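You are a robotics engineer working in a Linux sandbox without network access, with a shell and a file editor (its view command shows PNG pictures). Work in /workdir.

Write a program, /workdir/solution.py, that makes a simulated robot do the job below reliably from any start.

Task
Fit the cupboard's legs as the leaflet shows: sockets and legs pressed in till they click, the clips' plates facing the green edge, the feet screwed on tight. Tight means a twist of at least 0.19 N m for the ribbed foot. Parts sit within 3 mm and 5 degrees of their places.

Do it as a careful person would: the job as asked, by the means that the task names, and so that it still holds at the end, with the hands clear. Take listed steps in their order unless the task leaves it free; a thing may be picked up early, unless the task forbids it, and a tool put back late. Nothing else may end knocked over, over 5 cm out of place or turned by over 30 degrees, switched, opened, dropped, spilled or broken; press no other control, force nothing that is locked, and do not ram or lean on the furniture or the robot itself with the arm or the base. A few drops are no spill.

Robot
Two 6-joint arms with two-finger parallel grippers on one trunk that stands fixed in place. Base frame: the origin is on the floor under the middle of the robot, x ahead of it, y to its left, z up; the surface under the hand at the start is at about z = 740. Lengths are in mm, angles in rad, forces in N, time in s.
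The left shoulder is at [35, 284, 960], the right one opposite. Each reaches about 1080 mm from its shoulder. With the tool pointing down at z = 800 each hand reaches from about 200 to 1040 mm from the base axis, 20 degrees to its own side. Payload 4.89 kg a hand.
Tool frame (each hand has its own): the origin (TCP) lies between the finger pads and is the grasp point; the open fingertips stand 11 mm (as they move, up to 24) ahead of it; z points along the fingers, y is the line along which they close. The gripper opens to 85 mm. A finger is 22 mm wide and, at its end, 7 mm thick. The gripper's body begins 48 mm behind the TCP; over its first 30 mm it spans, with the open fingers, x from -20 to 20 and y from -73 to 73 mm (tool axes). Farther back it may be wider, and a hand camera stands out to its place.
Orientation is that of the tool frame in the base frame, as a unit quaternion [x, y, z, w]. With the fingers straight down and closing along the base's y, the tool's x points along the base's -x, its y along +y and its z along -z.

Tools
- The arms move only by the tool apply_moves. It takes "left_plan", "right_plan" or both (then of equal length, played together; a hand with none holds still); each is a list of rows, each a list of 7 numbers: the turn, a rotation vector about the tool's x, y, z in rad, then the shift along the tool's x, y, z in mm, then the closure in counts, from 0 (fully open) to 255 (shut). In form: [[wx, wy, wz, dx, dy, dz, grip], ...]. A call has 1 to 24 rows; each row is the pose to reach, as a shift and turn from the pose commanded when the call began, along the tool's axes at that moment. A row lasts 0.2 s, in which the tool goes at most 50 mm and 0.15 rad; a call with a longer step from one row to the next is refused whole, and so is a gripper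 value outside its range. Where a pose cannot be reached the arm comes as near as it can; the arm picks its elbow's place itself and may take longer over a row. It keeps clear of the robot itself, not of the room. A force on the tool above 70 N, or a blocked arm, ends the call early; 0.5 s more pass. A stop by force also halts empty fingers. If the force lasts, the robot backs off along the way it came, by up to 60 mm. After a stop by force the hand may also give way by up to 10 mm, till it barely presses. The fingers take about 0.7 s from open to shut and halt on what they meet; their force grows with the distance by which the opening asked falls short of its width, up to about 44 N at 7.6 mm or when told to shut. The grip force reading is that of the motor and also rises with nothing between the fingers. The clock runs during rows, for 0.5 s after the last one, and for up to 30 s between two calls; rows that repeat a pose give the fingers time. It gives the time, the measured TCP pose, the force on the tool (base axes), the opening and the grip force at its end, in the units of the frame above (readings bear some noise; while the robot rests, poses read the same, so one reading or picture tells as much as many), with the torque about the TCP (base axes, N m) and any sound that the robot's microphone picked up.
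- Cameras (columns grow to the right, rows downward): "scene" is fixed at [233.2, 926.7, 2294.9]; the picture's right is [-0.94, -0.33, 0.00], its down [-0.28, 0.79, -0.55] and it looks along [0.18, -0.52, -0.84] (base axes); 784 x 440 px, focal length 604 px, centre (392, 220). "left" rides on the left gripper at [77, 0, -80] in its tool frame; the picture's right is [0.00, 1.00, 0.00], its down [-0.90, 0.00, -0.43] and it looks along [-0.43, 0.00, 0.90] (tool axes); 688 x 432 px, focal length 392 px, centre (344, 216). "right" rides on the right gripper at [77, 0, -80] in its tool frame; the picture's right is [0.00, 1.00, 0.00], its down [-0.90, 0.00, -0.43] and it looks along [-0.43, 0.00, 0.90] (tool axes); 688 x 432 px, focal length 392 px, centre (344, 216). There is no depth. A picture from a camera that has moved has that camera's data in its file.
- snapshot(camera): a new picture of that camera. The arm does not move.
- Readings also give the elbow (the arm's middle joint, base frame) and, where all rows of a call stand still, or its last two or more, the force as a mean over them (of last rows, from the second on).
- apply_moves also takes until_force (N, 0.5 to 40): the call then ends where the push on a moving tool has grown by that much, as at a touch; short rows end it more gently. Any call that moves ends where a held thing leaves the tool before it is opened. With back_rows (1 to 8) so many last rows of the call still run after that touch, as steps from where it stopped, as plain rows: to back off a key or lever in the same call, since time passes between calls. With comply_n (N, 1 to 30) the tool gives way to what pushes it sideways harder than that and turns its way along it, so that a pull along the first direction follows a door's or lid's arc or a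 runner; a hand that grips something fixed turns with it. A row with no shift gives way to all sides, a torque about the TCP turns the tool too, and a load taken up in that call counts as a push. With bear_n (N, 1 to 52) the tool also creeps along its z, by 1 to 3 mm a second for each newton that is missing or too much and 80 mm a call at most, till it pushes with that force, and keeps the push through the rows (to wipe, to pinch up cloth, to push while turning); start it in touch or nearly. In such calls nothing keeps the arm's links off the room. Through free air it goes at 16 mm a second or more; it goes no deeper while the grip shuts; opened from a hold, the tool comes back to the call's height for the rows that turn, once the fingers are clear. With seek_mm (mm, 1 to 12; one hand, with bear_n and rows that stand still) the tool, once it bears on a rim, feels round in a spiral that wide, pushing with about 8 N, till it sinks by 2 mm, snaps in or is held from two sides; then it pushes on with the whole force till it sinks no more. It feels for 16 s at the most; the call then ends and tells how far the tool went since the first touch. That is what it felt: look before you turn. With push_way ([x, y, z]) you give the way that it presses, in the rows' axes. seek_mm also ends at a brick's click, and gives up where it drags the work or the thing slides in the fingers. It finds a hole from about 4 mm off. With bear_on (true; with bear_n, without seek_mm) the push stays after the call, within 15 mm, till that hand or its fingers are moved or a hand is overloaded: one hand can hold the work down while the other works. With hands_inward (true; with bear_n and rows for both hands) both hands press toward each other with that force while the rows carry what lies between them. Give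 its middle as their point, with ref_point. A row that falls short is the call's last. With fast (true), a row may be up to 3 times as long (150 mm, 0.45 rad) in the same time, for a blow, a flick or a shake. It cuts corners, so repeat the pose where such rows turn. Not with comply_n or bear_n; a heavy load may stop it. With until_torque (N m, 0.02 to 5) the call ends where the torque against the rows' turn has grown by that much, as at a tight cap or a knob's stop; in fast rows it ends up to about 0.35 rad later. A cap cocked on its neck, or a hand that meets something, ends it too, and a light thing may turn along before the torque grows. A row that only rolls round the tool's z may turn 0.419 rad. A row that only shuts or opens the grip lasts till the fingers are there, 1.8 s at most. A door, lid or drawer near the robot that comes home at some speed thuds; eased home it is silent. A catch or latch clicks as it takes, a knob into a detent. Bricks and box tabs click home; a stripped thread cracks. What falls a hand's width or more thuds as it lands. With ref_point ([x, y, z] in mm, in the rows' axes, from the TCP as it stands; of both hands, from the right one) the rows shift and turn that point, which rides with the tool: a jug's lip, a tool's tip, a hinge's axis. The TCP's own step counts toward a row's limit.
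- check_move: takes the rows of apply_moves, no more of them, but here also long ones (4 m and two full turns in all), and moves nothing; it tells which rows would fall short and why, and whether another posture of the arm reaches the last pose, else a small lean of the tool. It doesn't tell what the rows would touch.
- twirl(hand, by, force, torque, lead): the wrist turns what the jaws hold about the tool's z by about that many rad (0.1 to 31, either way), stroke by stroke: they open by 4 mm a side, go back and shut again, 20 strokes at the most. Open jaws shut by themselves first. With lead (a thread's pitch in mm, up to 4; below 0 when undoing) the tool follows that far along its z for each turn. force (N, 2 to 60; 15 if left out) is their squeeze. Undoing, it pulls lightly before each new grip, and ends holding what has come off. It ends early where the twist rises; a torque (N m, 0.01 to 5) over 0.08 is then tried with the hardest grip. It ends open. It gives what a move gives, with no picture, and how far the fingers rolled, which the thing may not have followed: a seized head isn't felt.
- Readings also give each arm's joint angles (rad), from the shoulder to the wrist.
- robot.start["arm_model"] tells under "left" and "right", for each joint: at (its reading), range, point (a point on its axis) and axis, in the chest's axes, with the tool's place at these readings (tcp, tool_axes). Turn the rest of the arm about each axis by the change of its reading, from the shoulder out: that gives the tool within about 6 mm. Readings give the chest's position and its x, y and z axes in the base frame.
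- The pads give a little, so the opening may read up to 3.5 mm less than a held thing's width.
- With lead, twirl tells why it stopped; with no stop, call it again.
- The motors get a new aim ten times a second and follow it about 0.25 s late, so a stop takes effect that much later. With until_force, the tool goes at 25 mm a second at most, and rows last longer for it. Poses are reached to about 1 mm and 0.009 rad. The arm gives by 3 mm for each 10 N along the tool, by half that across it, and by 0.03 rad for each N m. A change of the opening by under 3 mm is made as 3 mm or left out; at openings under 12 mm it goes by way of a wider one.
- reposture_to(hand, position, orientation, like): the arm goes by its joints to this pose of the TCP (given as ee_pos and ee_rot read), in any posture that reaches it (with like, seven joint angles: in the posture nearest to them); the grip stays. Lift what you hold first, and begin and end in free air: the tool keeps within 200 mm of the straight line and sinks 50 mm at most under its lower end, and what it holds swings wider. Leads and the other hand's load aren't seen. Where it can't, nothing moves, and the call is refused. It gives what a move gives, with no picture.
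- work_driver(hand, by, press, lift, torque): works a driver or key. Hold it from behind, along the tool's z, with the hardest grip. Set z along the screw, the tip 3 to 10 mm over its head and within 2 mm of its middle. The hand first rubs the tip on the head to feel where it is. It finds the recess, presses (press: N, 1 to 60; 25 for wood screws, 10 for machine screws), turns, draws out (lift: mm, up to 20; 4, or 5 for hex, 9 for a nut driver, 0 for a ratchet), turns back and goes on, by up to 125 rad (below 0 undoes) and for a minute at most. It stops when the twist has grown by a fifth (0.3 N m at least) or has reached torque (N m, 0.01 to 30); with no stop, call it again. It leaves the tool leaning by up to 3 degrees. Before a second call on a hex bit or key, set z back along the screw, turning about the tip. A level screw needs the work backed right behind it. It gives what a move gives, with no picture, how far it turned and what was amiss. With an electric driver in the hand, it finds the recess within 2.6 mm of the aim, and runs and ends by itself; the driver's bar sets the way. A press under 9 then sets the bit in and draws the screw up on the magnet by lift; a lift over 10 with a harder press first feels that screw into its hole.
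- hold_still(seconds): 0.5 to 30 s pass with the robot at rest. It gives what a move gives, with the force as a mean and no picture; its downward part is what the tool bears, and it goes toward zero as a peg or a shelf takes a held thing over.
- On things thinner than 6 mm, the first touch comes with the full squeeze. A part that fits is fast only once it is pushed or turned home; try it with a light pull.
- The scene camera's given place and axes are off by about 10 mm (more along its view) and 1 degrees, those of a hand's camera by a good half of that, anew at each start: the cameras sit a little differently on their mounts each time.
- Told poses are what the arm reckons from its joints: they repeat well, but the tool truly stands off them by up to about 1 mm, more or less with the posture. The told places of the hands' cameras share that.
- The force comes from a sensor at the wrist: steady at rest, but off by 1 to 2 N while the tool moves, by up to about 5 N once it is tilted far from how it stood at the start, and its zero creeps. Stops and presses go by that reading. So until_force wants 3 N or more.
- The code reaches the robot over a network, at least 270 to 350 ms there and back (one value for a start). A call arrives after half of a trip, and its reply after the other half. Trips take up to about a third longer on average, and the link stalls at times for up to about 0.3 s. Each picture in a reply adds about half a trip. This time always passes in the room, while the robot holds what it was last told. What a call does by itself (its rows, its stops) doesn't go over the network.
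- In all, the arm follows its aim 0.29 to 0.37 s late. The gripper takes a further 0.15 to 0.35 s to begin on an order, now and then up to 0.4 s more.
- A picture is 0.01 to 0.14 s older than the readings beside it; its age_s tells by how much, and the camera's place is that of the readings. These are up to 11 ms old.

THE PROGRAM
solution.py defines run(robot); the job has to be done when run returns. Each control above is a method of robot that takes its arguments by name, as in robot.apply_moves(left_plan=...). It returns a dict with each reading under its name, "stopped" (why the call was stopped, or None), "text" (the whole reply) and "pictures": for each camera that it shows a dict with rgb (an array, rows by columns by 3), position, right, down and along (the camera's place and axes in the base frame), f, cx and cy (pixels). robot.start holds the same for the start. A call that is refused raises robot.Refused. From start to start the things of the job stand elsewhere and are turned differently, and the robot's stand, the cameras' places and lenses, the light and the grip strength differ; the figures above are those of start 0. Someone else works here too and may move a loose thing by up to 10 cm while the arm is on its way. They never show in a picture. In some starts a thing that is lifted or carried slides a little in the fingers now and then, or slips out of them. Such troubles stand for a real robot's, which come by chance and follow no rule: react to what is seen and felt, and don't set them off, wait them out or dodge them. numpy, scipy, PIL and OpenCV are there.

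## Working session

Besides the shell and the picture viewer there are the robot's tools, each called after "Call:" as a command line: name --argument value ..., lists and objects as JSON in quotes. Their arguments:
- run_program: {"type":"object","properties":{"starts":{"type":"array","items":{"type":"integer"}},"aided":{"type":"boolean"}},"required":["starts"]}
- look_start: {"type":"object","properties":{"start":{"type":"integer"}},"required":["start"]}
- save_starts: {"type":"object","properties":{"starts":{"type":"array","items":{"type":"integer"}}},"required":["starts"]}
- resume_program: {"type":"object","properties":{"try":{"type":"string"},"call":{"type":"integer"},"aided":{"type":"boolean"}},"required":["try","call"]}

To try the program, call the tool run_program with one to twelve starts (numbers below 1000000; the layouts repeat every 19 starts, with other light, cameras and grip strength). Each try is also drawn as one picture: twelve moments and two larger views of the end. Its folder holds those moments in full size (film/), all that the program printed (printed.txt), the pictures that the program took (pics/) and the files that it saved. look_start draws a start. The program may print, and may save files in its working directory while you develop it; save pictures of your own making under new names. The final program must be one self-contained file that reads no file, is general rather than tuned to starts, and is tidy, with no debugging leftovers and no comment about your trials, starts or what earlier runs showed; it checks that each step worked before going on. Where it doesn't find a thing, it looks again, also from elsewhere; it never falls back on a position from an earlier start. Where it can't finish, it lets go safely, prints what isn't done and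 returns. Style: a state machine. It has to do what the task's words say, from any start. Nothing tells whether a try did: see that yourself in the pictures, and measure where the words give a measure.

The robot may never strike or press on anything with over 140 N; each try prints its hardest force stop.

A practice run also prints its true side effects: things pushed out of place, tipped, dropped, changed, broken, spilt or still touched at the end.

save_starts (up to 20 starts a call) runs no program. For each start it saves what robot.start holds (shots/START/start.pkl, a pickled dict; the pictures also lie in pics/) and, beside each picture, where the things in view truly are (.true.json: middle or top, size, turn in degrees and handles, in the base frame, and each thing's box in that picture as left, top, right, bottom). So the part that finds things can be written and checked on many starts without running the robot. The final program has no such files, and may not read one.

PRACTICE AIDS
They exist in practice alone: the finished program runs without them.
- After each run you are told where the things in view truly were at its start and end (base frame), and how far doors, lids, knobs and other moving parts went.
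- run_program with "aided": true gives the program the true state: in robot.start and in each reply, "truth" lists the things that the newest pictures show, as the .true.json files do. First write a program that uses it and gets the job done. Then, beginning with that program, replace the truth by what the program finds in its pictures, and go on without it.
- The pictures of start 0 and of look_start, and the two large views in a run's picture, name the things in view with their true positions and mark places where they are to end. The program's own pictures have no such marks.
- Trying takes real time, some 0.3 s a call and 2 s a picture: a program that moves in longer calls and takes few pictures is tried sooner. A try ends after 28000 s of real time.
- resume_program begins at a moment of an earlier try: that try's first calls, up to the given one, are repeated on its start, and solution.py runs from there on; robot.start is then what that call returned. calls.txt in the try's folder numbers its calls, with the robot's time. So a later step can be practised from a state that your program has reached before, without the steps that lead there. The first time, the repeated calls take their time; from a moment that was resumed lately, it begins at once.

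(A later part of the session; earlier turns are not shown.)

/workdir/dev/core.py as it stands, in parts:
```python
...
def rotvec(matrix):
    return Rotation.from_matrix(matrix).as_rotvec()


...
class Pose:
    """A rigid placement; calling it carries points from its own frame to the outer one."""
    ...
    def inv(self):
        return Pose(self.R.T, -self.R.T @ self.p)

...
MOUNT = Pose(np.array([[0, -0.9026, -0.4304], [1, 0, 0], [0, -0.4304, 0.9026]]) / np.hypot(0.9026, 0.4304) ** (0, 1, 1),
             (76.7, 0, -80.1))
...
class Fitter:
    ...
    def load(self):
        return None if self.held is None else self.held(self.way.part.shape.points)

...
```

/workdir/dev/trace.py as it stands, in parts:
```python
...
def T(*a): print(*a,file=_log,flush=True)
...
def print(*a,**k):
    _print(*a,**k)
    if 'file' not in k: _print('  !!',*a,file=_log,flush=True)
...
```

```bash
cd /workdir; head -24 runs/015_start19/trace.txt | cut -c1-260
```

```text
[0s #0] CALIBRATE right
       look 0 miss [ 0.1 -0.2 -1.1]
       look 1 miss [-0.7  0.2 -0.6]
       look 2 miss [-0.5 -0.5  0.6]
       look 3 miss [ 0.5 -0.  -0.7]
       look 4 miss [ 0.7  0.5 -0.2]
       look 5 miss [ 0.6  0.  -0.1]
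       look 6 miss [-0.1 -0.3  0.6]
       look 7 miss [ 0.5  0.2 -0.2]
       look 8 miss [-1.4 -0.5  4.5]
       look 9 miss [-1.1 -0.3  2.2]
       look 10 miss [-1.3 -0.3  1.6]
       look 11 miss [-1.  -0.1  1.5]
  !! calibrate: the right arm did not get where it was sent (None)
[68s #27] RECOVER right
[68s #27] CALIBRATE right
       look 12 miss [-2.4 -1.3  5.3]
       look 13 miss [-0.7 -0.1  2.5]
       look 14 miss [-0.4 -0.6  1.3]
       look 15 miss [-0.9 -0.1  1. ]
  !! calibrate: the right arm did not get where it was sent (None)
[87s #36] RECOVER right
[87s #36] CALIBRATE right
       look 16 miss [-2.5  0.2  4.9]
```

```bash
cd /workdir/dev && python3 - <<'EOF'
from data import *
np.set_printoptions(precision=1,suppress=True)
for s in range(19):
    st=pickle.load(open(f'/workdir/shots/{s}/start.pkl','rb')); o=[]
    for side in('left','right'):
        p=st['pictures'][side]; cam=Pose(np.stack([p['right'],p['down'],p['along']],1),p['position'])
        tool=Pose(Rotation.from_quat(st[side+'_ee_rot']).as_matrix(),st[side+'_ee_pos']); m=tool.inv()@cam
        o+=[m.p-MOUNT.p,np.degrees(rotvec(MOUNT.R.T@m.R)),round(p['f'])]
    print(s,*o)
print(p.keys())
EOF
```

```text
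0 [ 1.   0.5 -0.8] [ 0.1  0.  -0. ] 392 [-0.3  0.5  0.5] [ 0.1  0.  -0. ] 392
1 [ 0.8 -0.5 -1.2] [-0.  0.  0.] 392 [0.1 0.4 0.5] [ 0.   0.1 -0. ] 392
2 [-0.9 -0.4 -1.1] [0. 0. 0.] 392 [ 0.2 -0.5  0.5] [ 0.   0.  -0.1] 392
3 [-0.9 -0.2  0.2] [ 0.1 -0.1 -0.1] 392 [ 0.3 -0.3  0.4] [ 0.  -0.1 -0.1] 392
4 [-0.6 -0.5 -0.8] [ 0. -0. -0.] 392 [ 0.5 -0.3  0.3] [-0.  -0.   0.1] 392
5 [-0.6 -0.4 -1. ] [-0.   0.  -0.1] 392 [ 0.3 -0.3  0.3] [ 0.   0.  -0.1] 392
6 [-0.2  0.7 -1. ] [-0.   0.1  0.1] 392 [-0.1 -0.4  0.3] [-0.   0.1  0.1] 392
7 [-2.3  0.   3. ] [ 0.  -0.1 -0. ] 392 [ 0.4 -0.4  0.4] [-0.  -0.2 -0. ] 392
8 [-0.7 -0.1 -0.9] [-0.1  0.1  0. ] 392 [ 0.3 -0.5  0.4] [-0.1 -0.   0.1] 392
9 [ 0.7 -0.3 -0.8] [-0.  0. -0.] 392 [0.4 0.  0.5] [-0.   0.1 -0. ] 392
10 [ 0.8  0.6 -0.8] [-0.  0.  0.] 392 [0.  0.  0.5] [ 0.   0.1 -0. ] 392
11 [ 0.5  0.7 -1.3] [-0.   0.  -0.1] 392 [-0.4  0.   0.3] [ 0.  -0.  -0.2] 392
12 [-0.5  0.8  1.5] [-0.1  0.1 -0. ] 392 [-0.8  0.   0.4] [-0.   0.1  0. ] 392
13 [-0.1 -0.2 -0.4] [-0. -0.  0.] 392 [ 0.3 -0.4  0.3] [ 0.  0. -0.] 392
14 [-0.6  0.4 -1. ] [-0.  0.  0.] 392 [ 0.5 -0.7  0.9] [-0.1  0.1 -0. ] 392
15 [ 0.7 -0.6 -0.8] [-0.  0.  0.] 392 [0.4 0.3 0.6] [-0. -0.  0.] 392
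16 [ 0.8 -0.2 -0.8] [ 0.1  0.1 -0. ] 392 [0.1 0.1 0.5] [ 0.1  0.1 -0. ] 392
17 [ 0.3 -0.9 -1. ] [-0.  -0.   0.1] 392 [0.6 0.3 0.3] [ 0.  -0.1  0.1] 392
18 [ 0.   0.9 -1.3] [ 0.  -0.  -0.1] 392 [-0.2 -0.4  0.5] [ 0.1  0.1 -0.1] 392
dict_keys(['position', 'right', 'down', 'along', 'f', 'cx', 'cy', 'age_s', 'rgb'])
```

```bash
cd /workdir && wc -l src/*.py && cat src/30_arm.py
```

```text
  251 src/10_geometry.py
  428 src/20_vision.py
  217 src/30_arm.py
  120 src/40_bench.py
  185 src/50_plan.py
  434 src/60_machine.py
 1635 total

# ---------------------------------------------------------------------------------------- arms

OPEN = 85.0
ROW_SHIFT, ROW_TURN = 40.0, 0.14
ROLL_LIMIT = 2.96
FAR = 40.0


class Setback(Exception):
    """A step did not go as it should."""


def line(start, goal, spin=0.0, shift=ROW_SHIFT):
    """Poses along a straight move, without its start; spin is how far it turns about the vertical."""
    rest = rotvec(rot(-EZ * spin) @ goal.R @ start.R.T)
    turn = np.hypot(np.linalg.norm(rest[:2]), spin + rest[2])
    count = int(max(np.linalg.norm(goal.p - start.p) / shift, turn / ROW_TURN)) + 1
    return [Pose(rot(EZ * spin * s) @ rot(rest * s) @ start.R, start.p + s * (goal.p - start.p))
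            for s in np.arange(1, count + 1) / count]


class Arm:
    """One arm: its reach, its moves and its camera."""

    def __init__(self, robot, side):
        self.robot, self.side = robot, side
        self.sign = 1 if side == "left" else -1
        model = robot.start["arm_model"][side]
        chest = Pose(np.array(robot.start["chest axes"]).T, robot.start["chest position"])
        point, axis = chest(model["point"]), np.array(model["axis"]) @ chest.R.T
        tcp, along = chest(model["tcp"]), chest.R @ model["tool_axes"][2]
        self.base = np.array([*point[0, :2], point[1, 2]])
        self.flange = (tcp - point[5]) @ along
        wrist = tcp - self.flange * along
        self.offset = (wrist - self.base) @ axis[1]
        self.knuckle = np.linalg.norm(wrist - point[5])
        self.upper, self.fore = (np.linalg.norm(np.cross(point[b] - point[a], axis[1])) for a, b in ((1, 3), (3, 4)))
        self.mount = MOUNT
        self.opening = OPEN
        self.reading = robot.start
        self.aim = self.pose
        self.level = None           # the height of the board's face as this arm reckons it
        self.clicked = False
        self.rest_pose = Pose(tool_axes(self.sign * 0.4), (450, self.sign * 570, 1080))

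    @property
    def pose(self):
        return Pose(Rotation.from_quat(self.reading[self.side + "_ee_rot"]).as_matrix(), self.reading[self.side + "_ee_pos"])

    @property
    def gap(self):
        return self.reading[self.side + "_finger_gap"]

    @property
    def force(self):
        return np.array(self.reading[self.side + "_ft_force"])

    @property
    def twist(self):
        return self.reading[self.side + "_ft_torque"][2]

    def posture(self, poses):
        """For tool poses: the reach to spare, the wrist's roll and balls that fill the wrist and forearm."""
        R, p = np.array([pose.R for pose in poses]), np.array([pose.p for pose in poses])
        wrist = p - self.flange * R[:, :, 2]
        d = wrist - self.base
        azimuth = heading(d.T) - np.arcsin(self.offset / np.hypot(d[:, 0], d[:, 1]).clip(abs(self.offset)))
        out = np.c_[np.cos(azimuth), np.sin(azimuth), 0 * azimuth]
        across = np.cross(EZ, out)
        link = unit(np.cross(R[:, :, 2], across))
        joint = wrist - self.knuckle * link - self.offset * across
        span = np.linalg.norm(joint - self.base, axis=1)
        spare = np.minimum(self.upper + self.fore - span, ((joint - self.base) * out).sum(1) - 200)
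        roll = np.arctan2((np.cross(link, R[:, :, 0]) * R[:, :, 2]).sum(1), -(link * R[:, :, 0]).sum(1))
        chord = unit(joint - self.base)
        bend = np.arccos(((span ** 2 + self.fore ** 2 - self.upper ** 2) / (2 * span * self.fore)).clip(-1, 1))[:, None]
        forearm = np.sin(bend) * np.cross(chord, across) - np.cos(bend) * chord
        centres = [wrist - k * link for k in (55, 105)] + [joint + k * self.offset * across for k in (-0.15, 0.25, 0.6)]
        centres += [joint + k * forearm for k in (60, 120, 180, 240)]
        return spare, roll, np.concatenate([np.stack(centres, 1), np.full((len(p), len(centres), 1), 48)], 2)

    def reaches(self, poses):
        """Whether the arm can follow these poses one after the other."""
        spare, roll, _ = self.posture(poses)
        return spare.min() > 10 and np.abs(roll).max() < ROLL_LIMIT and (np.abs(np.diff(roll)) < 2).all()

    def call(self, control, **arguments):
        try:
            self.reading = getattr(self.robot, control)(**arguments)
        except self.robot.Refused as refusal:
            raise Setback(f"the robot refused a move ({refusal})") from refusal
        self.clicked |= bool(re.search(r"heard:.*(snap|click)", self.reading["text"]))
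        return self.reading

    def play(self, poses, opening=None, **options):
        """Send the poses as one call's rows; gives why the call was stopped, if it was."""
        self.opening = self.opening if opening is None else opening
        grip = float(np.clip(round(255 * (1 - self.opening / OPEN)), 0, 255))
        steps = [self.aim.inv() @ pose for pose in poses]
        rows = [[*rotvec(step.R).tolist(), *step.p.tolist(), grip] for step in steps]
        stopped = self.call("apply_moves", **{self.side + "_plan": rows}, **options)["stopped"]
        self.aim = self.pose if stopped else poses[-1]
        return stopped

    def follow(self, poses, exact=True):
        """Go through free air along the poses. After a contact their start is not known exactly."""
        for first in range(0, len(poses), 24):
            stopped = self.play(poses[first:first + 24])
            miss = self.aim.inv() @ self.pose
            astray = np.linalg.norm(miss.p) > 4 or np.linalg.norm(rotvec(miss.R)) > 0.025
            if astray or not exact:
                self.aim = self.pose
            if stopped or astray and exact:
                raise Setback(f"the {self.side} arm did not get where it was sent ({stopped})")

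    def shift(self, goal):
        self.follow(line(self.aim, goal))

    def lift(self, height):
        """Draw straight up from a contact."""
        self.follow(line(self.aim, self.aim.raised(height), shift=20), exact=False)

    def feel(self, goal, force):
        """Go slowly toward the goal till something is touched; gives whether it was."""
        step = max(3, np.linalg.norm(goal.p - self.aim.p) / 23)
        return bool(self.play(line(self.aim, goal, shift=step), until_force=force))

    def set_fingers(self, opening):
        if opening != self.opening or abs(self.gap - opening) > 3:
            self.play([self.aim], opening)

    def twirl(self, by, lead):
        """Turn what stands between the fingers, lightly; gives whether the twist rose."""
        reading = self.call("twirl", hand=self.side, by=by, lead=lead, force=15, torque=0.07)
        self.aim, self.opening = self.pose, self.gap
        return bool(reading["stopped"])

    def roll_to(self, goal):
        """Turn about the vertical, the way round that the wrist allows."""
        now, then = self.posture([self.aim, goal])[1]
        self.follow(line(self.aim, goal, now - then))

    def look(self):
        """Take a picture; its camera pose also tells best where the tool stands."""
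        view = View(self.robot.snapshot(camera=self.side)["pictures"][self.side], self.mount, self.gap)
        miss = self.aim.inv() @ view.tool
        self.aim = self.aim @ Pose(rot(0.5 * rotvec(miss.R)), 0.5 * miss.p)
        return view

    def viewpoint(self, target, distance, yaw, pitch):
        """The tool pose that has the target in the middle of the picture."""
        axes = tool_axes(yaw, pitch)
        return Pose(axes, target - axes @ self.mount(EZ * distance))


def placed(balls, poses):
    """Balls given in the tool's frame, at each of the tool's poses."""
    R, p = np.array([pose.R for pose in poses]), np.array([pose.p for pose in poses])
    centres = balls[:, :3] @ R.transpose(0, 2, 1) + p[:, None]
    return np.concatenate([centres, np.broadcast_to(balls[:, 3:], (*centres.shape[:2], 1))], 2)


def distance_to(shape, pose, balls):
    """For each row of balls, its least distance from a shape, as far as it is under FAR."""
    near = np.linalg.norm(balls[..., :3] - pose(shape.middle), axis=-1) - balls[..., 3] < shape.size + FAR
    distance = np.full(near.shape, FAR)
    if near.any():
        distance[near] = shape.distance(pose.inv()(balls[near, :3])) - balls[near, 3]
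    return distance.min(-1)


class Space:
    """What stands in the arms' way, and routes around it."""

    def __init__(self, things, floor):
        self.things, self.floor = things, floor

    def gaps(self, arm, poses, opening, load=None):
        """For each pose, how far the arm and its load are from the table, the other arm's side and each thing."""
        own = hand_balls(opening)
        if load is not None:
            own = np.vstack([own, np.c_[load, np.zeros(len(load))]])
        balls = np.concatenate([placed(own, poses), arm.posture(poses)[2]], 1)
        sides = [balls[..., 2] - self.floor, arm.sign * balls[..., 1] + 400]
        return np.array([(side - balls[..., 3]).min(1) for side in sides]
                        + [distance_to(shape, pose, balls) for shape, pose in self.things]).T.clip(None, FAR)

    def cost(self, arm, poses, openings, least=1.2):
        """How awkward each pose is for the arm; infinite where it can't be taken."""
        spare, roll, _ = arm.posture(poses)
        able = np.flatnonzero((spare > 14) & (np.abs(roll) < ROLL_LIMIT - 0.06))
        cost = np.full(len(poses), np.inf)
        if len(able):
            gaps = np.min([self.gaps(arm, [poses[k] for k in able], opening) for opening in openings], axis=0)
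            crowding = ((1 - gaps / 20).clip(0) ** 2).sum(1)
            strain = (1 - spare[able] / 70).clip(0) ** 2 + 0.3 * (roll[able] / np.pi) ** 4
            cost[able] = np.where(gaps.min(1) > least, 2 * crowding + strain, np.inf)
        return cost

    def route(self, arm, goal, load=None):
        """Poses that take the tool up, across and down to the goal clear of everything, or None."""
        start = arm.aim
        margins = np.minimum(self.gaps(arm, [start, goal], arm.gap, load) - 1, 18)
        turn = wrap(heading(goal.R[:, 1]) - heading(start.R[:, 1]))
        homeward = [unit((arm.base - pose.p) * (1, 1, 0)) for pose in (start, goal)]
        top = max(start.p[2], goal.p[2])
        for back, lift in sorted(itertools.product((0, 80, 160, 240), (0, 25, 50, 80, 120, 170, 230)), key=sum):
            over = [Pose(pose.R, (*(pose.p + back * way)[:2], top + lift)) for pose, way in zip((start, goal), homeward)]
            for spin in (turn, turn - np.copysign(2 * np.pi, turn)):
                legs = [((start, over[0]), margins[0]), ((*over, spin), 18), ((over[1], goal), margins[1])]
                legs = [(leg, margin) for leg, margin in legs if len(leg) == 3 or np.linalg.norm(leg[0].p - leg[1].p) > 1]
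                poses = [pose for leg, _ in legs for pose in line(*leg)]
                if arm.reaches(poses) and all((self.gaps(arm, line(*leg, shift=15), arm.gap, load) >= margin).all()
                                              for leg, margin in legs):
                    return poses
        return None
```

```bash
cd /workdir && cat src/60_machine.py
```

```text
# --------------------------------------------------------------------------- the state machine

class State(Enum):
    CALIBRATE = auto()      # learn the cameras' mounts and find the board and the leaflet
    SURVEY = auto()         # look the table over for loose parts
    CHOOSE = auto()         # pick the next part, arm and grasp
    APPROACH = auto()       # go near the part and measure it again
    GRASP = auto()
    CARRY = auto()          # bring the part over its slot, or over a place to put it down
    AIM = auto()            # measure the part in the hand against the slot
    INSERT = auto()
    PUT_DOWN = auto()
    CHECK = auto()          # see how the part sits and what it still needs
    PRESS = auto()
    TURN_CLIP = auto()
    SCREW = auto()
    TIGHTEN = auto()
    SEARCH = auto()         # look around the place where a part went missing
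    FIND_BOARD = auto()
    RECOVER = auto()
    INSPECT = auto()        # look at the finished work once more
    FINISH = auto()


SURVEY_SPOTS = ((600, 60), (560, 400), (880, 380), (880, 60))
CALIBRATION_VIEWS = ((330, 0, 0.15), (300, 1.2, -0.3), (300, -1.3, 0.15), (300, -2.3, -0.45))
THREAD_PITCH = 3.0
TIGHT = 0.27                # N m; well over the 0.19 asked for, and short of the thread's hard stop
HARDEST_PRESS = 56.0
MOST_SETBACKS = 40
MOST_SURVEYS = 4


class Fitter:
    """Each state is a method that does one step, checks it and names the next state."""

    def __init__(self, robot):
        self.arms = [Arm(robot, side) for side in ("left", "right")]
        self.arm = self.arms[1]
        self.bench = Bench()
        self.way = self.held = self.goal = self.slot = self.seen = None
        self.last_place = None
        self.viewpoints = []
        self.setbacks = self.surveys = self.misses = self.stopovers = 0
        self.inspected = False

    def run(self):
        state = State.CALIBRATE
        while state is not State.FINISH:
            try:
                state = getattr(self, state.name.lower())()
            except Setback as setback:
                print(f"{state.name.lower()}: {setback}")
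                self.setbacks += 1
                state = State.RECOVER if self.setbacks < MOST_SETBACKS else State.FINISH
        self.finish()

    # ---- moving and looking

    @property
    def load(self):
        return None if self.held is None else self.held(self.way.part.shape.points)

    def go(self, goal, without=None):
        route = self.bench.space(without).route(self.arm, goal, self.load)
        if route is None:
            raise Setback(f"no free way for the {self.arm.side} arm")
        self.arm.follow(route)

    def use(self, arm):
        """Work with this arm; the other one goes to its rest."""
        if arm is not self.arm:
            self.go(self.arm.rest_pose)
            self.arm = arm
        if arm.level:
            self.bench.board = flat(*self.bench.board.p[:2], arm.level, self.bench.board.yaw)

    def look_at(self, target, distance, yaws=CIRCLE[::2], pitches=(0.3, 0, -0.25, -0.45)):
        """A picture of the target from a fresh side, or None if the arm can't get there."""
        route = best_viewpoint(self.bench.space(), self.arm, np.asarray(target, float), distance,
                               yaws, pitches, self.viewpoints, self.load)
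        if route is None:
            return None
        self.arm.follow(route)
        view = self.arm.look()
        self.viewpoints.append(view.camera.p)
        return view

    def overview(self):
        """Pictures of this arm's half of the table."""
        self.arm.set_fingers(OPEN)
        yaws = CIRCLE[::2] if self.surveys else (0,)
        views = [self.look_at((x, self.arm.sign * y, TABLE_Z), 480, yaws, (0, -0.25)) for x, y in SURVEY_SPOTS]
        return [view for view in views if view]

    def holds_part(self):
        return self.held is not None and abs(self.arm.gap - self.way.width) < 5

    def let_go(self, height):
        self.arm.set_fingers(self.way.width + RELEASE)
        self.held = None
        self.arm.lift(height)

    def measure_held(self, view):
        """Find out how the part sits in the fingers; gives how far that differs from what was thought."""
        if not self.holds_part():
            raise Setback(f"the {self.way.part.kind} has left the fingers")
        fit = fit_held(view, self.way.part.kind, self.held)
        if fit.score < 0.35:
            raise Setback(f"the {self.way.part.kind} is not seen in the fingers")
        before, self.held = self.load, view.tool.inv() @ fit.pose
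        return np.linalg.norm(self.load - before, axis=1).max()

    # ---- states that find things

    def calibrate(self):
        bench = self.bench
        for arm in self.arms:
            if arm.level:
                continue
            self.use(arm)
            views = self.overview()
            board = bench.board or find_board(views, TABLE_Z + BOARD_THICKNESS)
            if board is None:
                self.surveys += 1
                raise Setback("the board is not in sight")
            bench.leaflet = bench.leaflet or find_leaflet(views, board)
            views += filter(None, [self.look_at(board.p, distance, [arm.sign * yaw], [pitch])
                                   for distance, yaw, pitch in CALIBRATION_VIEWS])
            result = calibrate_camera(views, board)
            if result is None:
                self.surveys += 1
                raise Setback("the board's holes don't add up")
            arm.mount, bench.board = result
            arm.level = bench.board.p[2]
            bench.leaflet = find_leaflet(views, bench.board) or bench.leaflet
            for view in views:
                bench.observe(view)
        return State.CHOOSE

    def survey(self):
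        self.surveys += 1
        if self.surveys > MOST_SURVEYS:
            print(f"no {self.bench.due()[0].kind} can be found or taken")
            return State.FINISH
        for arm in sorted(self.arms, key=lambda arm: arm is not self.arm):
            self.use(arm)
            for view in self.overview():
                self.bench.observe(view)
        return State.CHOOSE

    def search(self):
        kind = self.bench.due()[0].kind
        self.arm.set_fingers(OPEN)
        for distance in (300, 400, 400):
            view = self.look_at((*self.last_place[:2], self.bench.table), distance)
            if view:
                self.bench.observe(view)
            if sum(part.kind == kind for part in self.bench.loose) >= sum(not slot.filled for slot in self.bench.due()):
                break
        return State.CHOOSE

    def find_board(self):
        bench = self.bench
        views = list(filter(None, [self.look_at(bench.board.p, 450) for _ in range(2)]))
        board = find_board(views, bench.board.p[2])
        if board is None:
            raise Setback("the board is not in sight")
        bench.board = board
        if not all([bench.track_board(view, corner) for view in views for corner in CORNERS]):
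            raise Setback("the board can't be measured")
        return State.CARRY if self.held else State.CHOOSE

    # ---- states that fetch a part

    def choose(self):
        bench = self.bench
        due = bench.due()
        if not due:
            return State.FINISH if self.inspected else State.INSPECT
        self.slot = next((slot for slot in due if slot.filled), None)
        if self.slot:
            return State.CHECK
        parts = [part for part in bench.loose if part.kind == due[0].kind]
        ways = [way for part in parts for arm in self.arms if (way := direct_grasp(bench, arm, part))]
        self.way = min(ways, key=lambda way: way.cost + 0.7 * (way.arm is not self.arm) - way.part.score, default=None)
        for part in parts:
            self.way = self.way or stopover_grasp(bench, self.arms, part)
        return State.APPROACH if self.way else State.SURVEY

    def approach(self):
        way, bench = self.way, self.bench
        self.last_place = way.part.middle
        self.use(way.arm)
        self.arm.set_fingers(way.opening)
        self.go(way.outlook)
        seen = [part for part in bench.observe(self.arm.look())
                if part.kind == way.part.kind and apart(part.middle, way.part.middle) < 130]
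        if not seen:
            bench.loose = [part for part in bench.loose if part is not way.part]
            print(f"a {way.part.kind} is not where it was")
            self.setbacks += 1
            return State.SEARCH if self.setbacks < MOST_SETBACKS else State.FINISH
        part = min(seen, key=lambda part: apart(part.middle, way.part.middle))
        bench.loose = [other for other in bench.loose if apart(other.middle, part.middle) > 33] + [part]
        self.way = follow_part(bench, way, part)
        return State.GRASP if self.way else State.CHOOSE

    def grasp(self):
        arm, way = self.arm, self.way
        start = arm.aim
        if arm.feel(way.tool, 8):
            arm.follow(line(arm.aim, start), exact=False)
            raise Setback(f"the fingers met something beside the {way.part.kind}")
        arm.set_fingers(0)
        if abs(arm.gap - way.width) > 3.5:
            arm.set_fingers(way.opening)
            raise Setback(f"the fingers closed to {arm.gap:.0f} mm on the {way.part.kind}")
        self.bench.loose.remove(way.part)
        self.held, self.misses = way.held, 0
        arm.shift(way.tool.raised(30))
        return State.CARRY

    def carry(self):
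        bench, way = self.bench, self.way
        if not self.holds_part():
            raise Setback(f"the {way.part.kind} has left the fingers")
        self.goal = best_slot(bench, way, self.held) if self.misses < 4 else None
        if self.goal:
            self.go((bench.board @ self.goal.pose @ self.held.inv()).raised(RECIPES[way.part.kind].hover))
            return State.AIM
        self.goal = best_stopover(bench, self.arms, way, self.held) or best_stopover(bench, [], way, self.held)
        if self.goal is None:
            self.goal = Goal(None, way.part.pose, 0, way.part.rest)
        self.go((self.goal.pose @ self.held.inv()).raised(45))
        return State.PUT_DOWN

    def put_down(self):
        arm, goal = self.arm, self.goal
        view = arm.look()
        self.measure_held(view)
        tool = goal.pose @ self.held.inv()
        arm.shift(tool.raised(14))
        arm.feel(tool.raised(-4), 4)
        self.let_go(60)
        self.bench.loose.append(Part(self.way.part.kind, goal.rest, goal.pose, 2.0))
        self.stopovers += 1
        return State.CHOOSE if self.stopovers < MOST_SETBACKS else State.FINISH

    # ---- states that fit a part

    def aim(self):
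        bench, part = self.bench, self.way.part
        view = self.arm.look()
        was = bench.board(self.goal.slot.corner)
        slid = self.measure_held(view)
        if not bench.track_board(view, self.goal.slot.corner, [(part.shape, view.tool @ self.held)]):
            return State.FIND_BOARD
        return State.CARRY if slid > 6 or apart(was, bench.board(self.goal.slot.corner)) > 6 else State.INSERT

    def insert(self):
        arm, self.slot = self.arm, self.goal.slot
        recipe = RECIPES[self.slot.kind]
        home = self.bench.board @ self.goal.pose @ self.held.inv()
        arm.shift(home.raised(recipe.entry + 8))
        arm.clicked = False
        arm.feel(home.raised(-5), 5)
        height = arm.pose.p[2] - home.p[2]
        if not self.holds_part():
            raise Setback(f"the {self.slot.kind} has left the fingers")
        if height > recipe.loose + 3:
            print(f"the {self.slot.kind} stopped {height:.0f} mm short of its place")
            self.misses += 1
            arm.lift(recipe.hover - height)
            return State.CARRY
        self.slot.filled, self.slot.fast = True, arm.clicked
        self.let_go(max(recipe.hover, 60))
        self.viewpoints = []
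        return State.CHECK

    def work_pose(self, arm):
        """The upright tool pose from which the slot's part is pressed or turned, or None."""
        slot = self.slot
        height, opening = {"socket": (27.7, 30), "leg": (110, 0), "foot": (29, 56)}[slot.kind]
        point = self.bench.board(slot.home(EZ * (height + fingertip(opening))))
        return upright_tool(self.bench.space(without=slot), arm, point, opening, RECIPES[slot.kind].loose + 25)

    def check(self):
        bench, slot = self.bench, self.slot
        shape, place = SHAPES[slot.kind], bench.board(slot.home.p)
        self.last_place = place
        yaws = CIRCLE[::2]
        if slot.kind == "clip":
            yaws = bench.board.yaw + np.pi / 2 + np.linspace(-1, 1, 7)
        elif not slot.fast:
            able = [arm for arm in self.arms if self.work_pose(arm)]
            if not able:
                raise Setback(f"no arm can get over the {slot.kind}")
            self.use(self.arm if self.arm in able else able[0])
        for _ in range(3):
            view = self.look_at(place + EZ * shape.middle[2], 230, yaws, (0.3, 0, -0.15))
            if view is None:
                self.use(self.arms[self.arm is self.arms[0]])
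                continue
            if not bench.track_board(view, slot.corner):
                return State.FIND_BOARD
            self.seen = bench.measure_slot(view, slot)
            if self.seen:
                break
        else:
            slot.empty()
            raise Setback(f"the {slot.kind} is not in its place")
        offset, height = np.linalg.norm(self.seen.p[:2]), self.seen.p[2]
        slot.efforts += 1
        if slot.efforts > 8:
            print(f"a {slot.kind} does not go home")
            return State.FINISH
        if slot.kind == "clip" and abs(self.seen.yaw) > np.radians(2.5):
            return State.TURN_CLIP
        if slot.kind in ("socket", "leg") and not slot.fast:
            return State.PRESS
        if slot.kind == "foot" and not slot.fast:
            return State.SCREW if height > 2.5 else State.TIGHTEN
        if offset > 2.5 or abs(height) > 2.5:
            raise Setback(f"the {slot.kind} seems to sit {np.linalg.norm(self.seen.p):.1f} mm off")
        slot.done, self.viewpoints, self.surveys = True, [], 0
        return State.CHOOSE

    def press(self):
        arm, slot = self.arm, self.slot
        home = self.work_pose(arm)
        self.go(home.raised(RECIPES[slot.kind].loose + 22))
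        arm.set_fingers(30 if slot.kind == "socket" else 0)
        arm.clicked, unloaded = False, arm.force[2]
        if not arm.feel(home.raised(-6), 5):
            raise Setback(f"the fingers did not meet the {slot.kind}")
        touch, push = arm.aim, 0
        for _ in range(16):
            stopped = arm.play([arm.aim.raised(-5 if push < 35 else -3)] * 3)
            push = arm.force[2] - unloaded
            if stopped or arm.clicked or push > HARDEST_PRESS:
                break
        slot.fast = arm.clicked
        arm.follow(line(arm.aim, touch.raised(30)), exact=False)
        arm.set_fingers(OPEN)
        return State.CHECK

    def turn_clip(self):
        bench, slot = self.bench, self.slot
        clip = Part("clip", "upright", bench.board @ slot.home @ self.seen)
        way = next(iter(grasps(bench, self.arms, clip, slot)), None)
        if way is None:
            raise Setback("the clip can't be reached")
        self.use(way.arm)
        self.arm.set_fingers(way.opening)
        self.go(way.tool.raised(RECIPES["clip"].hover))
        if self.arm.feel(way.tool, 8):
            raise Setback("the fingers met something beside the clip")
        self.arm.set_fingers(0)
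        self.arm.shift(bench.board @ slot.home @ Pose(p=self.seen.p) @ way.held.inv())
        self.arm.set_fingers(way.opening)
        self.arm.lift(RECIPES["clip"].hover)
        return State.CHECK

    def around_foot(self):
        """Bring the open fingers around the foot's flange; gives that pose."""
        tool = self.work_pose(self.arm).raised(self.seen.p[2])
        self.arm.set_fingers(72)
        self.go(tool.raised(25))
        if self.arm.feel(tool, 8):
            raise Setback("the fingers met something beside the foot")
        return tool

    def screw(self):
        tool = self.around_foot()
        for _ in range(3):
            if self.arm.twirl(12, THREAD_PITCH):
                break
        self.arm.roll_to(tool.raised(25))
        return State.CHECK

    def tighten(self):
        arm = self.arm
        self.around_foot()
        untwisted = arm.twist
        arm.set_fingers(0)
        for _ in range(30):
            twist = arm.twist - untwisted
            if twist > TIGHT:
                self.slot.fast = True
                break
            arm.play([arm.aim @ Pose(rot(EZ * (0.12 if twist < TIGHT - 0.1 else 0.05)))] * 3)
        arm.set_fingers(72)
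        arm.lift(30)
        return State.CHECK

    # ---- states that put things right and end the job

    def recover(self):
        arm = self.arm
        if not all(arm.level for arm in self.arms):
            return State.CALIBRATE
        if self.holds_part():
            self.misses += 1
            arm.lift(30)
            return State.CARRY
        if self.held:
            self.last_place, self.held = arm.pose.p, None
        arm.set_fingers(max(arm.gap, 50))
        arm.lift(60)
        return State.SEARCH if self.bench.due() and self.last_place is not None else State.CHOOSE

    def inspect(self):
        self.inspected = True
        for slot in self.bench.slots:
            if slot.kind == "clip":
                slot.done, slot.efforts = False, 0
        return State.CHOOSE

    def finish(self):
        try:
            if self.holds_part():
                self.arm.feel(self.arm.aim.raised(-80), 4)
                self.let_go(60)
            self.go(self.arm.rest_pose)
        except Setback as setback:
            print(f"finish: {setback}")
        left = [slot.kind for slot in self.bench.slots if not slot.done]
        print("not done: " + ", ".join(left) if left else "all parts are fitted")


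def run(robot):
    Fitter(robot).run()
```

```bash
cd /workdir && cat src/10_geometry.py src/40_bench.py
```

```text
"""Fit a cupboard's legs in the leaflet's order: sockets, legs, plinth clips, feet.

The hand cameras are calibrated on the holes in the cupboard's base. Parts are found by colour
and measured by fitting their edges. A state machine then fetches, fits and checks them one by
one. Lengths are in mm, angles in rad, forces in N.
"""
import copy
import itertools
import re
from dataclasses import dataclass, field
from enum import Enum, auto

import cv2
import numpy as np
from scipy.optimize import least_squares
from scipy.spatial.transform import Rotation

EX, EY, EZ = np.eye(3)
SIGNS = list(itertools.product((-1, 1), repeat=2))


# ------------------------------------------------------------------------------------ geometry

def rot(vector):
    return Rotation.from_rotvec(vector).as_matrix()


def rotvec(matrix):
    return Rotation.from_matrix(matrix).as_rotvec()


def unit(v):
    return v / np.maximum(np.linalg.norm(v, axis=-1, keepdims=True), 1e-9)


def heading(v):
    return np.arctan2(v[1], v[0])


def wrap(angle, period=2 * np.pi):
    return (angle + period / 2) % period - period / 2


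def apart(a, b):
    """Distance of two points as seen from above."""
    return float(np.hypot(a[0] - b[0], a[1] - b[1]))


class Pose:
    """A rigid placement; calling it carries points from its own frame to the outer one."""

    def __init__(self, R=np.eye(3), p=(0, 0, 0)):
        self.R, self.p = np.asarray(R, float), np.array(p, float)

    def __matmul__(self, other):
        return Pose(self.R @ other.R, self(other.p))

    def __call__(self, points):
        return np.asarray(points, float) @ self.R.T + self.p

    def inv(self):
        return Pose(self.R.T, -self.R.T @ self.p)

    def moved(self, shift=(0, 0, 0), turn=(0, 0, 0)):
        return Pose(rot(turn) @ self.R, self.p + shift)

    def raised(self, height):
        return Pose(self.R, self.p + EZ * height)

    @property
    def axis(self):
        return self.R[:, 2]

    @property
    def yaw(self):
        return heading(self.R[:, 0])


def flat(x, y, z, yaw=0.0):
    return Pose(rot(EZ * yaw), (x, y, z))


def tool_axes(yaw, pitch=0.0):
    """Fingers down with a level closing line; a positive pitch lowers the camera's side."""
    return rot(EZ * yaw) @ rot(-EY * pitch) @ np.diag([-1.0, 1.0, -1.0])


class Shape:
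    """A union of tubes along z (x, y, radius, bore, z0, z1) and boxes (low, high corner).

    Rings (x, y, radius, z) are circles that show on its surface.
    """

    def __init__(self, tubes=(), boxes=(), rings=()):
        self.tubes, self.rings = list(tubes), list(rings)
        self.boxes = [np.sort(np.array(box, float), axis=0) for box in boxes]
        around = np.linspace(0, 2 * np.pi, 20, endpoint=False)
        self.hulls = [np.array([(x + r * np.cos(a), y + r * np.sin(a), z) for a in around for z in (z0, z1)])
                      for x, y, r, _, z0, z1 in self.tubes]
        self.hulls += [np.array(list(itertools.product(*box.T))) for box in self.boxes]
        self.points = np.vstack(self.hulls)
        self.middle = (self.points.min(0) + self.points.max(0)) / 2
        self.size = np.linalg.norm(self.points - self.middle, axis=1).max()

    def plus(self, other, at):
        x, y, z = at
        return Shape(self.tubes + [(a + x, b + y, r, bore, z0 + z, z1 + z) for a, b, r, bore, z0, z1 in other.tubes],
                     self.boxes + [box + at for box in other.boxes],
                     self.rings + [(a + x, b + y, r, c + z) for a, b, r, c in other.rings])

    def distance(self, points):
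        """Signed distance of points from the outside of the shape."""
        beyond = [np.stack([np.hypot(points[..., 0] - x, points[..., 1] - y) - r,
                            np.maximum(z0 - points[..., 2], points[..., 2] - z1)], -1)
                  for x, y, r, _, z0, z1 in self.tubes]
        beyond += [np.maximum(low - points, points - high) for low, high in self.boxes]
        return np.min([np.linalg.norm(np.maximum(d, 0), axis=-1) + np.minimum(d.max(-1), 0) for d in beyond], axis=0)

    def hides(self, points, eye, grown=-0.25):
        """Which points the shape, grown by so much, hides from the eye."""
        ray = eye - points
        ray[np.abs(ray) < 1e-9] = 1e-9
        hidden = np.zeros(len(points), bool)

        def within(x, y, r):
            off = points[:, :2] - (x, y)
            a, b = (ray[:, :2] ** 2).sum(1), (off * ray[:, :2]).sum(1)
            root = np.sqrt(np.maximum(b * b - a * ((off * off).sum(1) - r * r), 0))
            return (-b - root) / a, (-b + root) / a

        for x, y, r, bore, z0, z1 in self.tubes:
            enter, leave = within(x, y, r + grown)
            ends = (np.array([[z0 - grown], [z1 + grown]]) - points[:, 2]) / ray[:, 2]
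            enter, leave = np.maximum(enter, ends.min(0)).clip(0), np.minimum(leave, ends.max(0)).clip(None, 1)
            hit = enter < leave
            if bore:
                first, last = within(x, y, bore - grown)
                hit &= (enter < first) | (leave > last)
            hidden |= hit
        for low, high in self.boxes:
            a, b = (low - grown - points) / ray, (high + grown - points) / ray
            hidden |= np.minimum(a, b).max(1).clip(0) < np.maximum(a, b).min(1).clip(None, 1)
        return hidden

    def edges(self, eye, spacing=2.5):
        """Points on the edges and outlines as seen from the eye, with their tangents."""
        points, tangents = [], []

        def circle(x, y, r, z):
            a = np.linspace(0, 2 * np.pi, max(20, int(2 * np.pi * r / spacing)), endpoint=False)
            points.append(np.c_[x + r * np.cos(a), y + r * np.sin(a), np.full(len(a), z)])
            tangents.append(np.c_[-np.sin(a), np.cos(a), 0 * a])

        def line(start, way):
            n = int(np.linalg.norm(way) / spacing)
            points.append(start + np.arange(1, n)[:, None] / max(n, 1) * way)
            tangents.append(np.tile(unit(way), (max(n - 1, 0), 1)))

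        for x, y, r, bore, z0, z1 in self.tubes:
            for radius, z in itertools.product((r, bore) if bore else (r,), (z0, z1)):
                circle(x, y, radius, z)
            spread = np.arccos(min(1, r / max(apart(eye, (x, y)), 1e-6)))
            for a in heading(eye[:2] - (x, y)) + np.array([-spread, spread]):
                line(np.array([x + r * np.cos(a), y + r * np.sin(a), z0]), EZ * (z1 - z0))
        for ring in self.rings:
            circle(*ring)
        for box, k, i, j in itertools.product(self.boxes, range(3), (0, 1), (0, 1)):
            start = box[np.roll((0, i, j), k), range(3)]
            line(start, np.eye(3)[k] * (box[1, k] - box[0, k]))
        return np.vstack(points), np.vstack(tangents)


# -------------------------------------------------------------------------- the things at hand

TABLE_Z = 740.0
BOARD_THICKNESS = 18.0

# The board's frame lies on its upper face amid the holes, with the green edge toward -y.
CORNERS = [np.array([130.0 * sx, 80.0 * sy, 0]) for sy in (1, -1) for sx in (-1, 1)]
PEGS = [np.array([19.0 * sx, 19.0 * sy, 0]) for sx, sy in SIGNS]
HOLES = np.array([corner + peg for corner in CORNERS for peg in PEGS])
BOARD = Shape(boxes=[((-182, -140, -18), (182, 130, 0)), ((-182, -151.6, -18), (182, -140, 0))],
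              rings=[(x, y, 4.55, 0) for x, y, _ in HOLES])

# The leaflet's frame lies in the middle of its lower edge, with y up its leaning face.
LEAFLET = Shape(boxes=[((-210, 0, -3), (210, 325, 0))])
LEAFLET_LEAN = rot(EX * 0.955)

# Each part's frame is as it is fitted: z up its axis from the face that it sits on.
SOCKET = Shape(tubes=[(0, 0, 21.3, 17.4, 4.2, 27.7)] + [(x, y, 3.9, 0, -10.5, 0.6) for x, y, _ in PEGS],
               boxes=[((-27.8, -27.8, 0.6), (27.8, 27.8, 4.2))])
LEG = Shape(tubes=[(0, 0, 17.05, 0, 0, 80.2), (0, 0, 15.2, 0, 80.2, 107.5), (0, 0, 13, 0, 107.5, 110)])
CLIP = Shape(tubes=[(0, 0, 20.9, 17.5, 0.4, 20)],
             boxes=[((-23.7, -33.9, 0.4), (23.7, -30, 20)), ((-8, -30, 0.4), (8, -19, 20))])
FOOT = Shape(tubes=[(0, 0, 20.1, 0, 0.6, 36.1), (0, 0, 27.9, 0, 36.1, 45)], rings=[(0, 0, 15.9, 46.2), (0, 0, 22, 46.2)])
SHAPES = {"socket": SOCKET, "leg": LEG, "clip": CLIP, "foot": FOOT}

# How a part can lie on a level surface: its turn and the height of its frame above the surface.
RESTS = {"socket": {"upright": (np.eye(3), 11)},
         "leg": {"lying": (rot(EY * np.pi / 2), 17)},
         "clip": {"upright": (np.eye(3), 0)},
         "foot": {"upright": (np.eye(3), 0)}}

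MOUNT = Pose(np.array([[0, -0.9026, -0.4304], [1, 0, 0], [0, -0.4304, 0.9026]]) / np.hypot(0.9026, 0.4304) ** (0, 1, 1),
             (76.7, 0, -80.1))


def fingertip(gap):
    """How far the fingertips stand ahead of the tool's origin at this opening."""
    return np.sqrt(57.15 ** 2 - (gap / 2 - 5.1) ** 2) - 32.2


def finger_shape(gap):
    """The fingers and their links in the tool's frame, as far as the hand's camera sees them."""
    y, tip = gap / 2, fingertip(gap)
    return Shape(boxes=[((-x, side * y0, z0), (x, side * y1, z1)) for side in (-1, 1) for x, y0, y1, z0, z1 in (
        (11, y, y + 7, tip - 39, tip), (8, y + 7, y + 14, tip - 39, tip - 12),
        (18, y, y + 12, tip - 56, tip - 42), (14, y + 6, y + 22, tip - 60, tip - 41))])


def hand_balls(gap):
    """Balls (x, y, z, radius) that fill the hand with its camera, in the tool's frame."""
    y, tip = gap / 2, fingertip(gap)
    finger = [(x, y + 3.5, tip - 4, 4) for x in (-7, 7)] + [(x, y + 6, tip - z, 7) for x in (-5, 5) for z in (15, 27)]
    finger += [(x, y + 12, tip - 44, 13) for x in (-6, 6)] + [(0, y / 2 + 34, -48, 19), (0, 54, -75, 20), (0, 14, -71, 22)]
    finger += [(x, 8, -52, 7) for x in (-17, 17)]
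    balls = [(x, side * y, z, r) for x, y, z, r in finger for side in (-1, 1)]
    balls += [(0, 0, z, r) for z, r in ((-120, 41), (-150, 42), (-185, 42), (-220, 45), (-255, 48))]
    return np.array(balls + [(81, 0, -96, 22), (55, 0, -113, 12), (-41, 0, -99, 24)], float)


@dataclass(eq=False)
class Part:
    kind: str
    rest: str
    pose: Pose
    score: float = 0.0          # how well the picture bore it out
    detail: float = 0.0         # that picture's pixels per mm

    @property
    def shape(self):
        return SHAPES[self.kind]

    @property
    def middle(self):
        return self.pose(self.shape.middle)

    @property
    def merit(self):
        return self.score + 0.2 * self.detail


# ----------------------------------------------------------------------------------- the bench

@dataclass
class Recipe:
    """How one kind of part is held and fitted. Heights are along its axis."""
    corners: tuple      # the corners that take one
    grips: tuple        # the stretches that the fingers can hold: width and height on the part
    seat: float         # its height above the board when it is home
    entry: float        # how far above home it first meets its counterpart
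    loose: float        # how far above home it stands when it is merely set in
    hover: float        # how far above home it is held for aiming
    turns: int          # at how many turns about its axis it may be set in


# In the leaflet's order.
RECIPES = {"socket": Recipe((0, 1, 2, 3), ((42.8, 17),), seat=0, entry=11, loose=4.5, hover=50, turns=4),
           "leg": Recipe((0, 1, 2, 3), ((34, 58),), seat=5.5, entry=22.5, loose=3, hover=45, turns=24),
           "clip": Recipe((2, 3), ((42, 14),), seat=28, entry=87.5, loose=0, hover=112, turns=1),
           "foot": Recipe((0, 1, 2, 3), ((55.5, 40),), seat=85.7, entry=30, loose=9, hover=70, turns=12)}


@dataclass(eq=False)
class Slot:
    """The place of one part on the board."""
    kind: str
    corner: np.ndarray
    filled: bool = False        # a part stands in it
    fast: bool = False          # that part has clicked or is screwed tight
    done: bool = False          # it was seen to sit right
    efforts: int = 0

    @property
    def home(self):
        return Pose(p=self.corner + EZ * RECIPES[self.kind].seat)

    def empty(self):
        self.filled, self.fast, self.done, self.efforts = False, False, False, 0


BOARD_LEEWAY = (2, 2, 0.2, 0.0005, 0.0005, 0.004)


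class Bench:
    """What is known of the board, of the parts on and around it, and of the leaflet."""

    def __init__(self):
        self.board = self.leaflet = None
        self.loose = []
        self.slots = [Slot(kind, CORNERS[k]) for kind, recipe in RECIPES.items() for k in recipe.corners]

    @property
    def table(self):
        return self.board.p[2] - BOARD_THICKNESS

    def due(self):
        """The slots that are left of the leaflet's present step."""
        left = [slot for slot in self.slots if not slot.done]
        return [slot for slot in left if slot.kind == left[0].kind]

    def built(self, without=None):
        """The board and the parts that stand on it, each with its pose."""
        return [(BOARD, self.board)] + [
            (SHAPES[slot.kind], (self.board @ slot.home).raised(0 if slot.fast or slot.done else RECIPES[slot.kind].loose))
            for slot in self.slots if slot.filled and slot is not without]

    def space(self, without=None):
        things = [(LEAFLET, self.leaflet)] if self.leaflet else []
        if self.board is None:
            return Space(things, TABLE_Z + 60)
        things += self.built(without) + [(part.shape, part.pose) for part in self.loose if part is not without]
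        return Space(things, self.table)

    def may_lie_at(self, place):
        """Whether a place is on the table and not under the leaflet."""
        if self.leaflet:
            x, y, _ = flat(*self.leaflet.p, self.leaflet.yaw).inv()(place)
            if abs(x) < 215 and y > 5:
                return False
        return 280 < place[0] < 1150 and abs(place[1]) < 750

    def observe(self, view):
        """Bring the list of loose parts up to date with a picture; gives those that it shows."""
        finder = Finder(view, self.board, self.built()[1:], self.may_lie_at)
        seen = []
        for part in finder.parts():
            same = [old for old in self.loose if apart(old.middle, part.middle) < 33]
            if all(part.merit > old.merit - 0.1 or finder.is_gone(old) for old in same):
                self.loose = [old for old in self.loose if old not in same] + [part]
            seen.append(part)
        self.loose = [part for part in self.loose if part in seen or not finder.is_gone(part)]
        return seen

    def track_board(self, view, corner, blockers=()):
        """Fit the board afresh around one of its corners; gives whether it was found there."""
        shape = BOARD
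        for slot in self.slots:
            if slot.done and slot.kind in ("socket", "leg"):
                shape = shape.plus(SHAPES[slot.kind], slot.home.p)
        blockers = [*blockers, *((part.shape, part.pose) for part in self.loose), *self.built()[1 + sum(
            slot.done and slot.kind in ("socket", "leg") for slot in self.slots):]]
        for search, slack in ((2, 1), (12, 6)):
            fit = fit_edges(view, shape, self.board, np.multiply(BOARD_LEEWAY, (slack, slack, 1, 1, 1, slack)),
                            search=search, blockers=blockers, around=(self.board(corner), 170))
            if fit.score > 0.55:
                x, y, _ = fit.pose(corner) - rot(EZ * fit.pose.yaw) @ corner
                self.board = flat(x, y, self.board.p[2], fit.pose.yaw)
                return True
        return False

    def measure_slot(self, view, slot):
        """The pose of a slot's part relative to its home, or None if the picture doesn't show it there."""
        home = self.board @ slot.home
        leeway = (0.7, 0.7, 4, 0.01, 0.01, 0.1 if slot.kind == "clip" else 0.01)
        starts = [home.raised(height) for height in np.arange(0, RECIPES[slot.kind].loose + 3, 2)]
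        if slot.kind == "clip":
            starts = [home @ Pose(rot(EZ * turn)) for turn in np.linspace(-0.4, 0.4, 9)]
        fits = [fit_edges(view, SHAPES[slot.kind], start, leeway, blockers=self.built(without=slot)[1:]) for start in starts]
        best = max(fits, key=lambda fit: fit.score)
        return home.inv() @ best.pose if best.score > 0.4 else None
```

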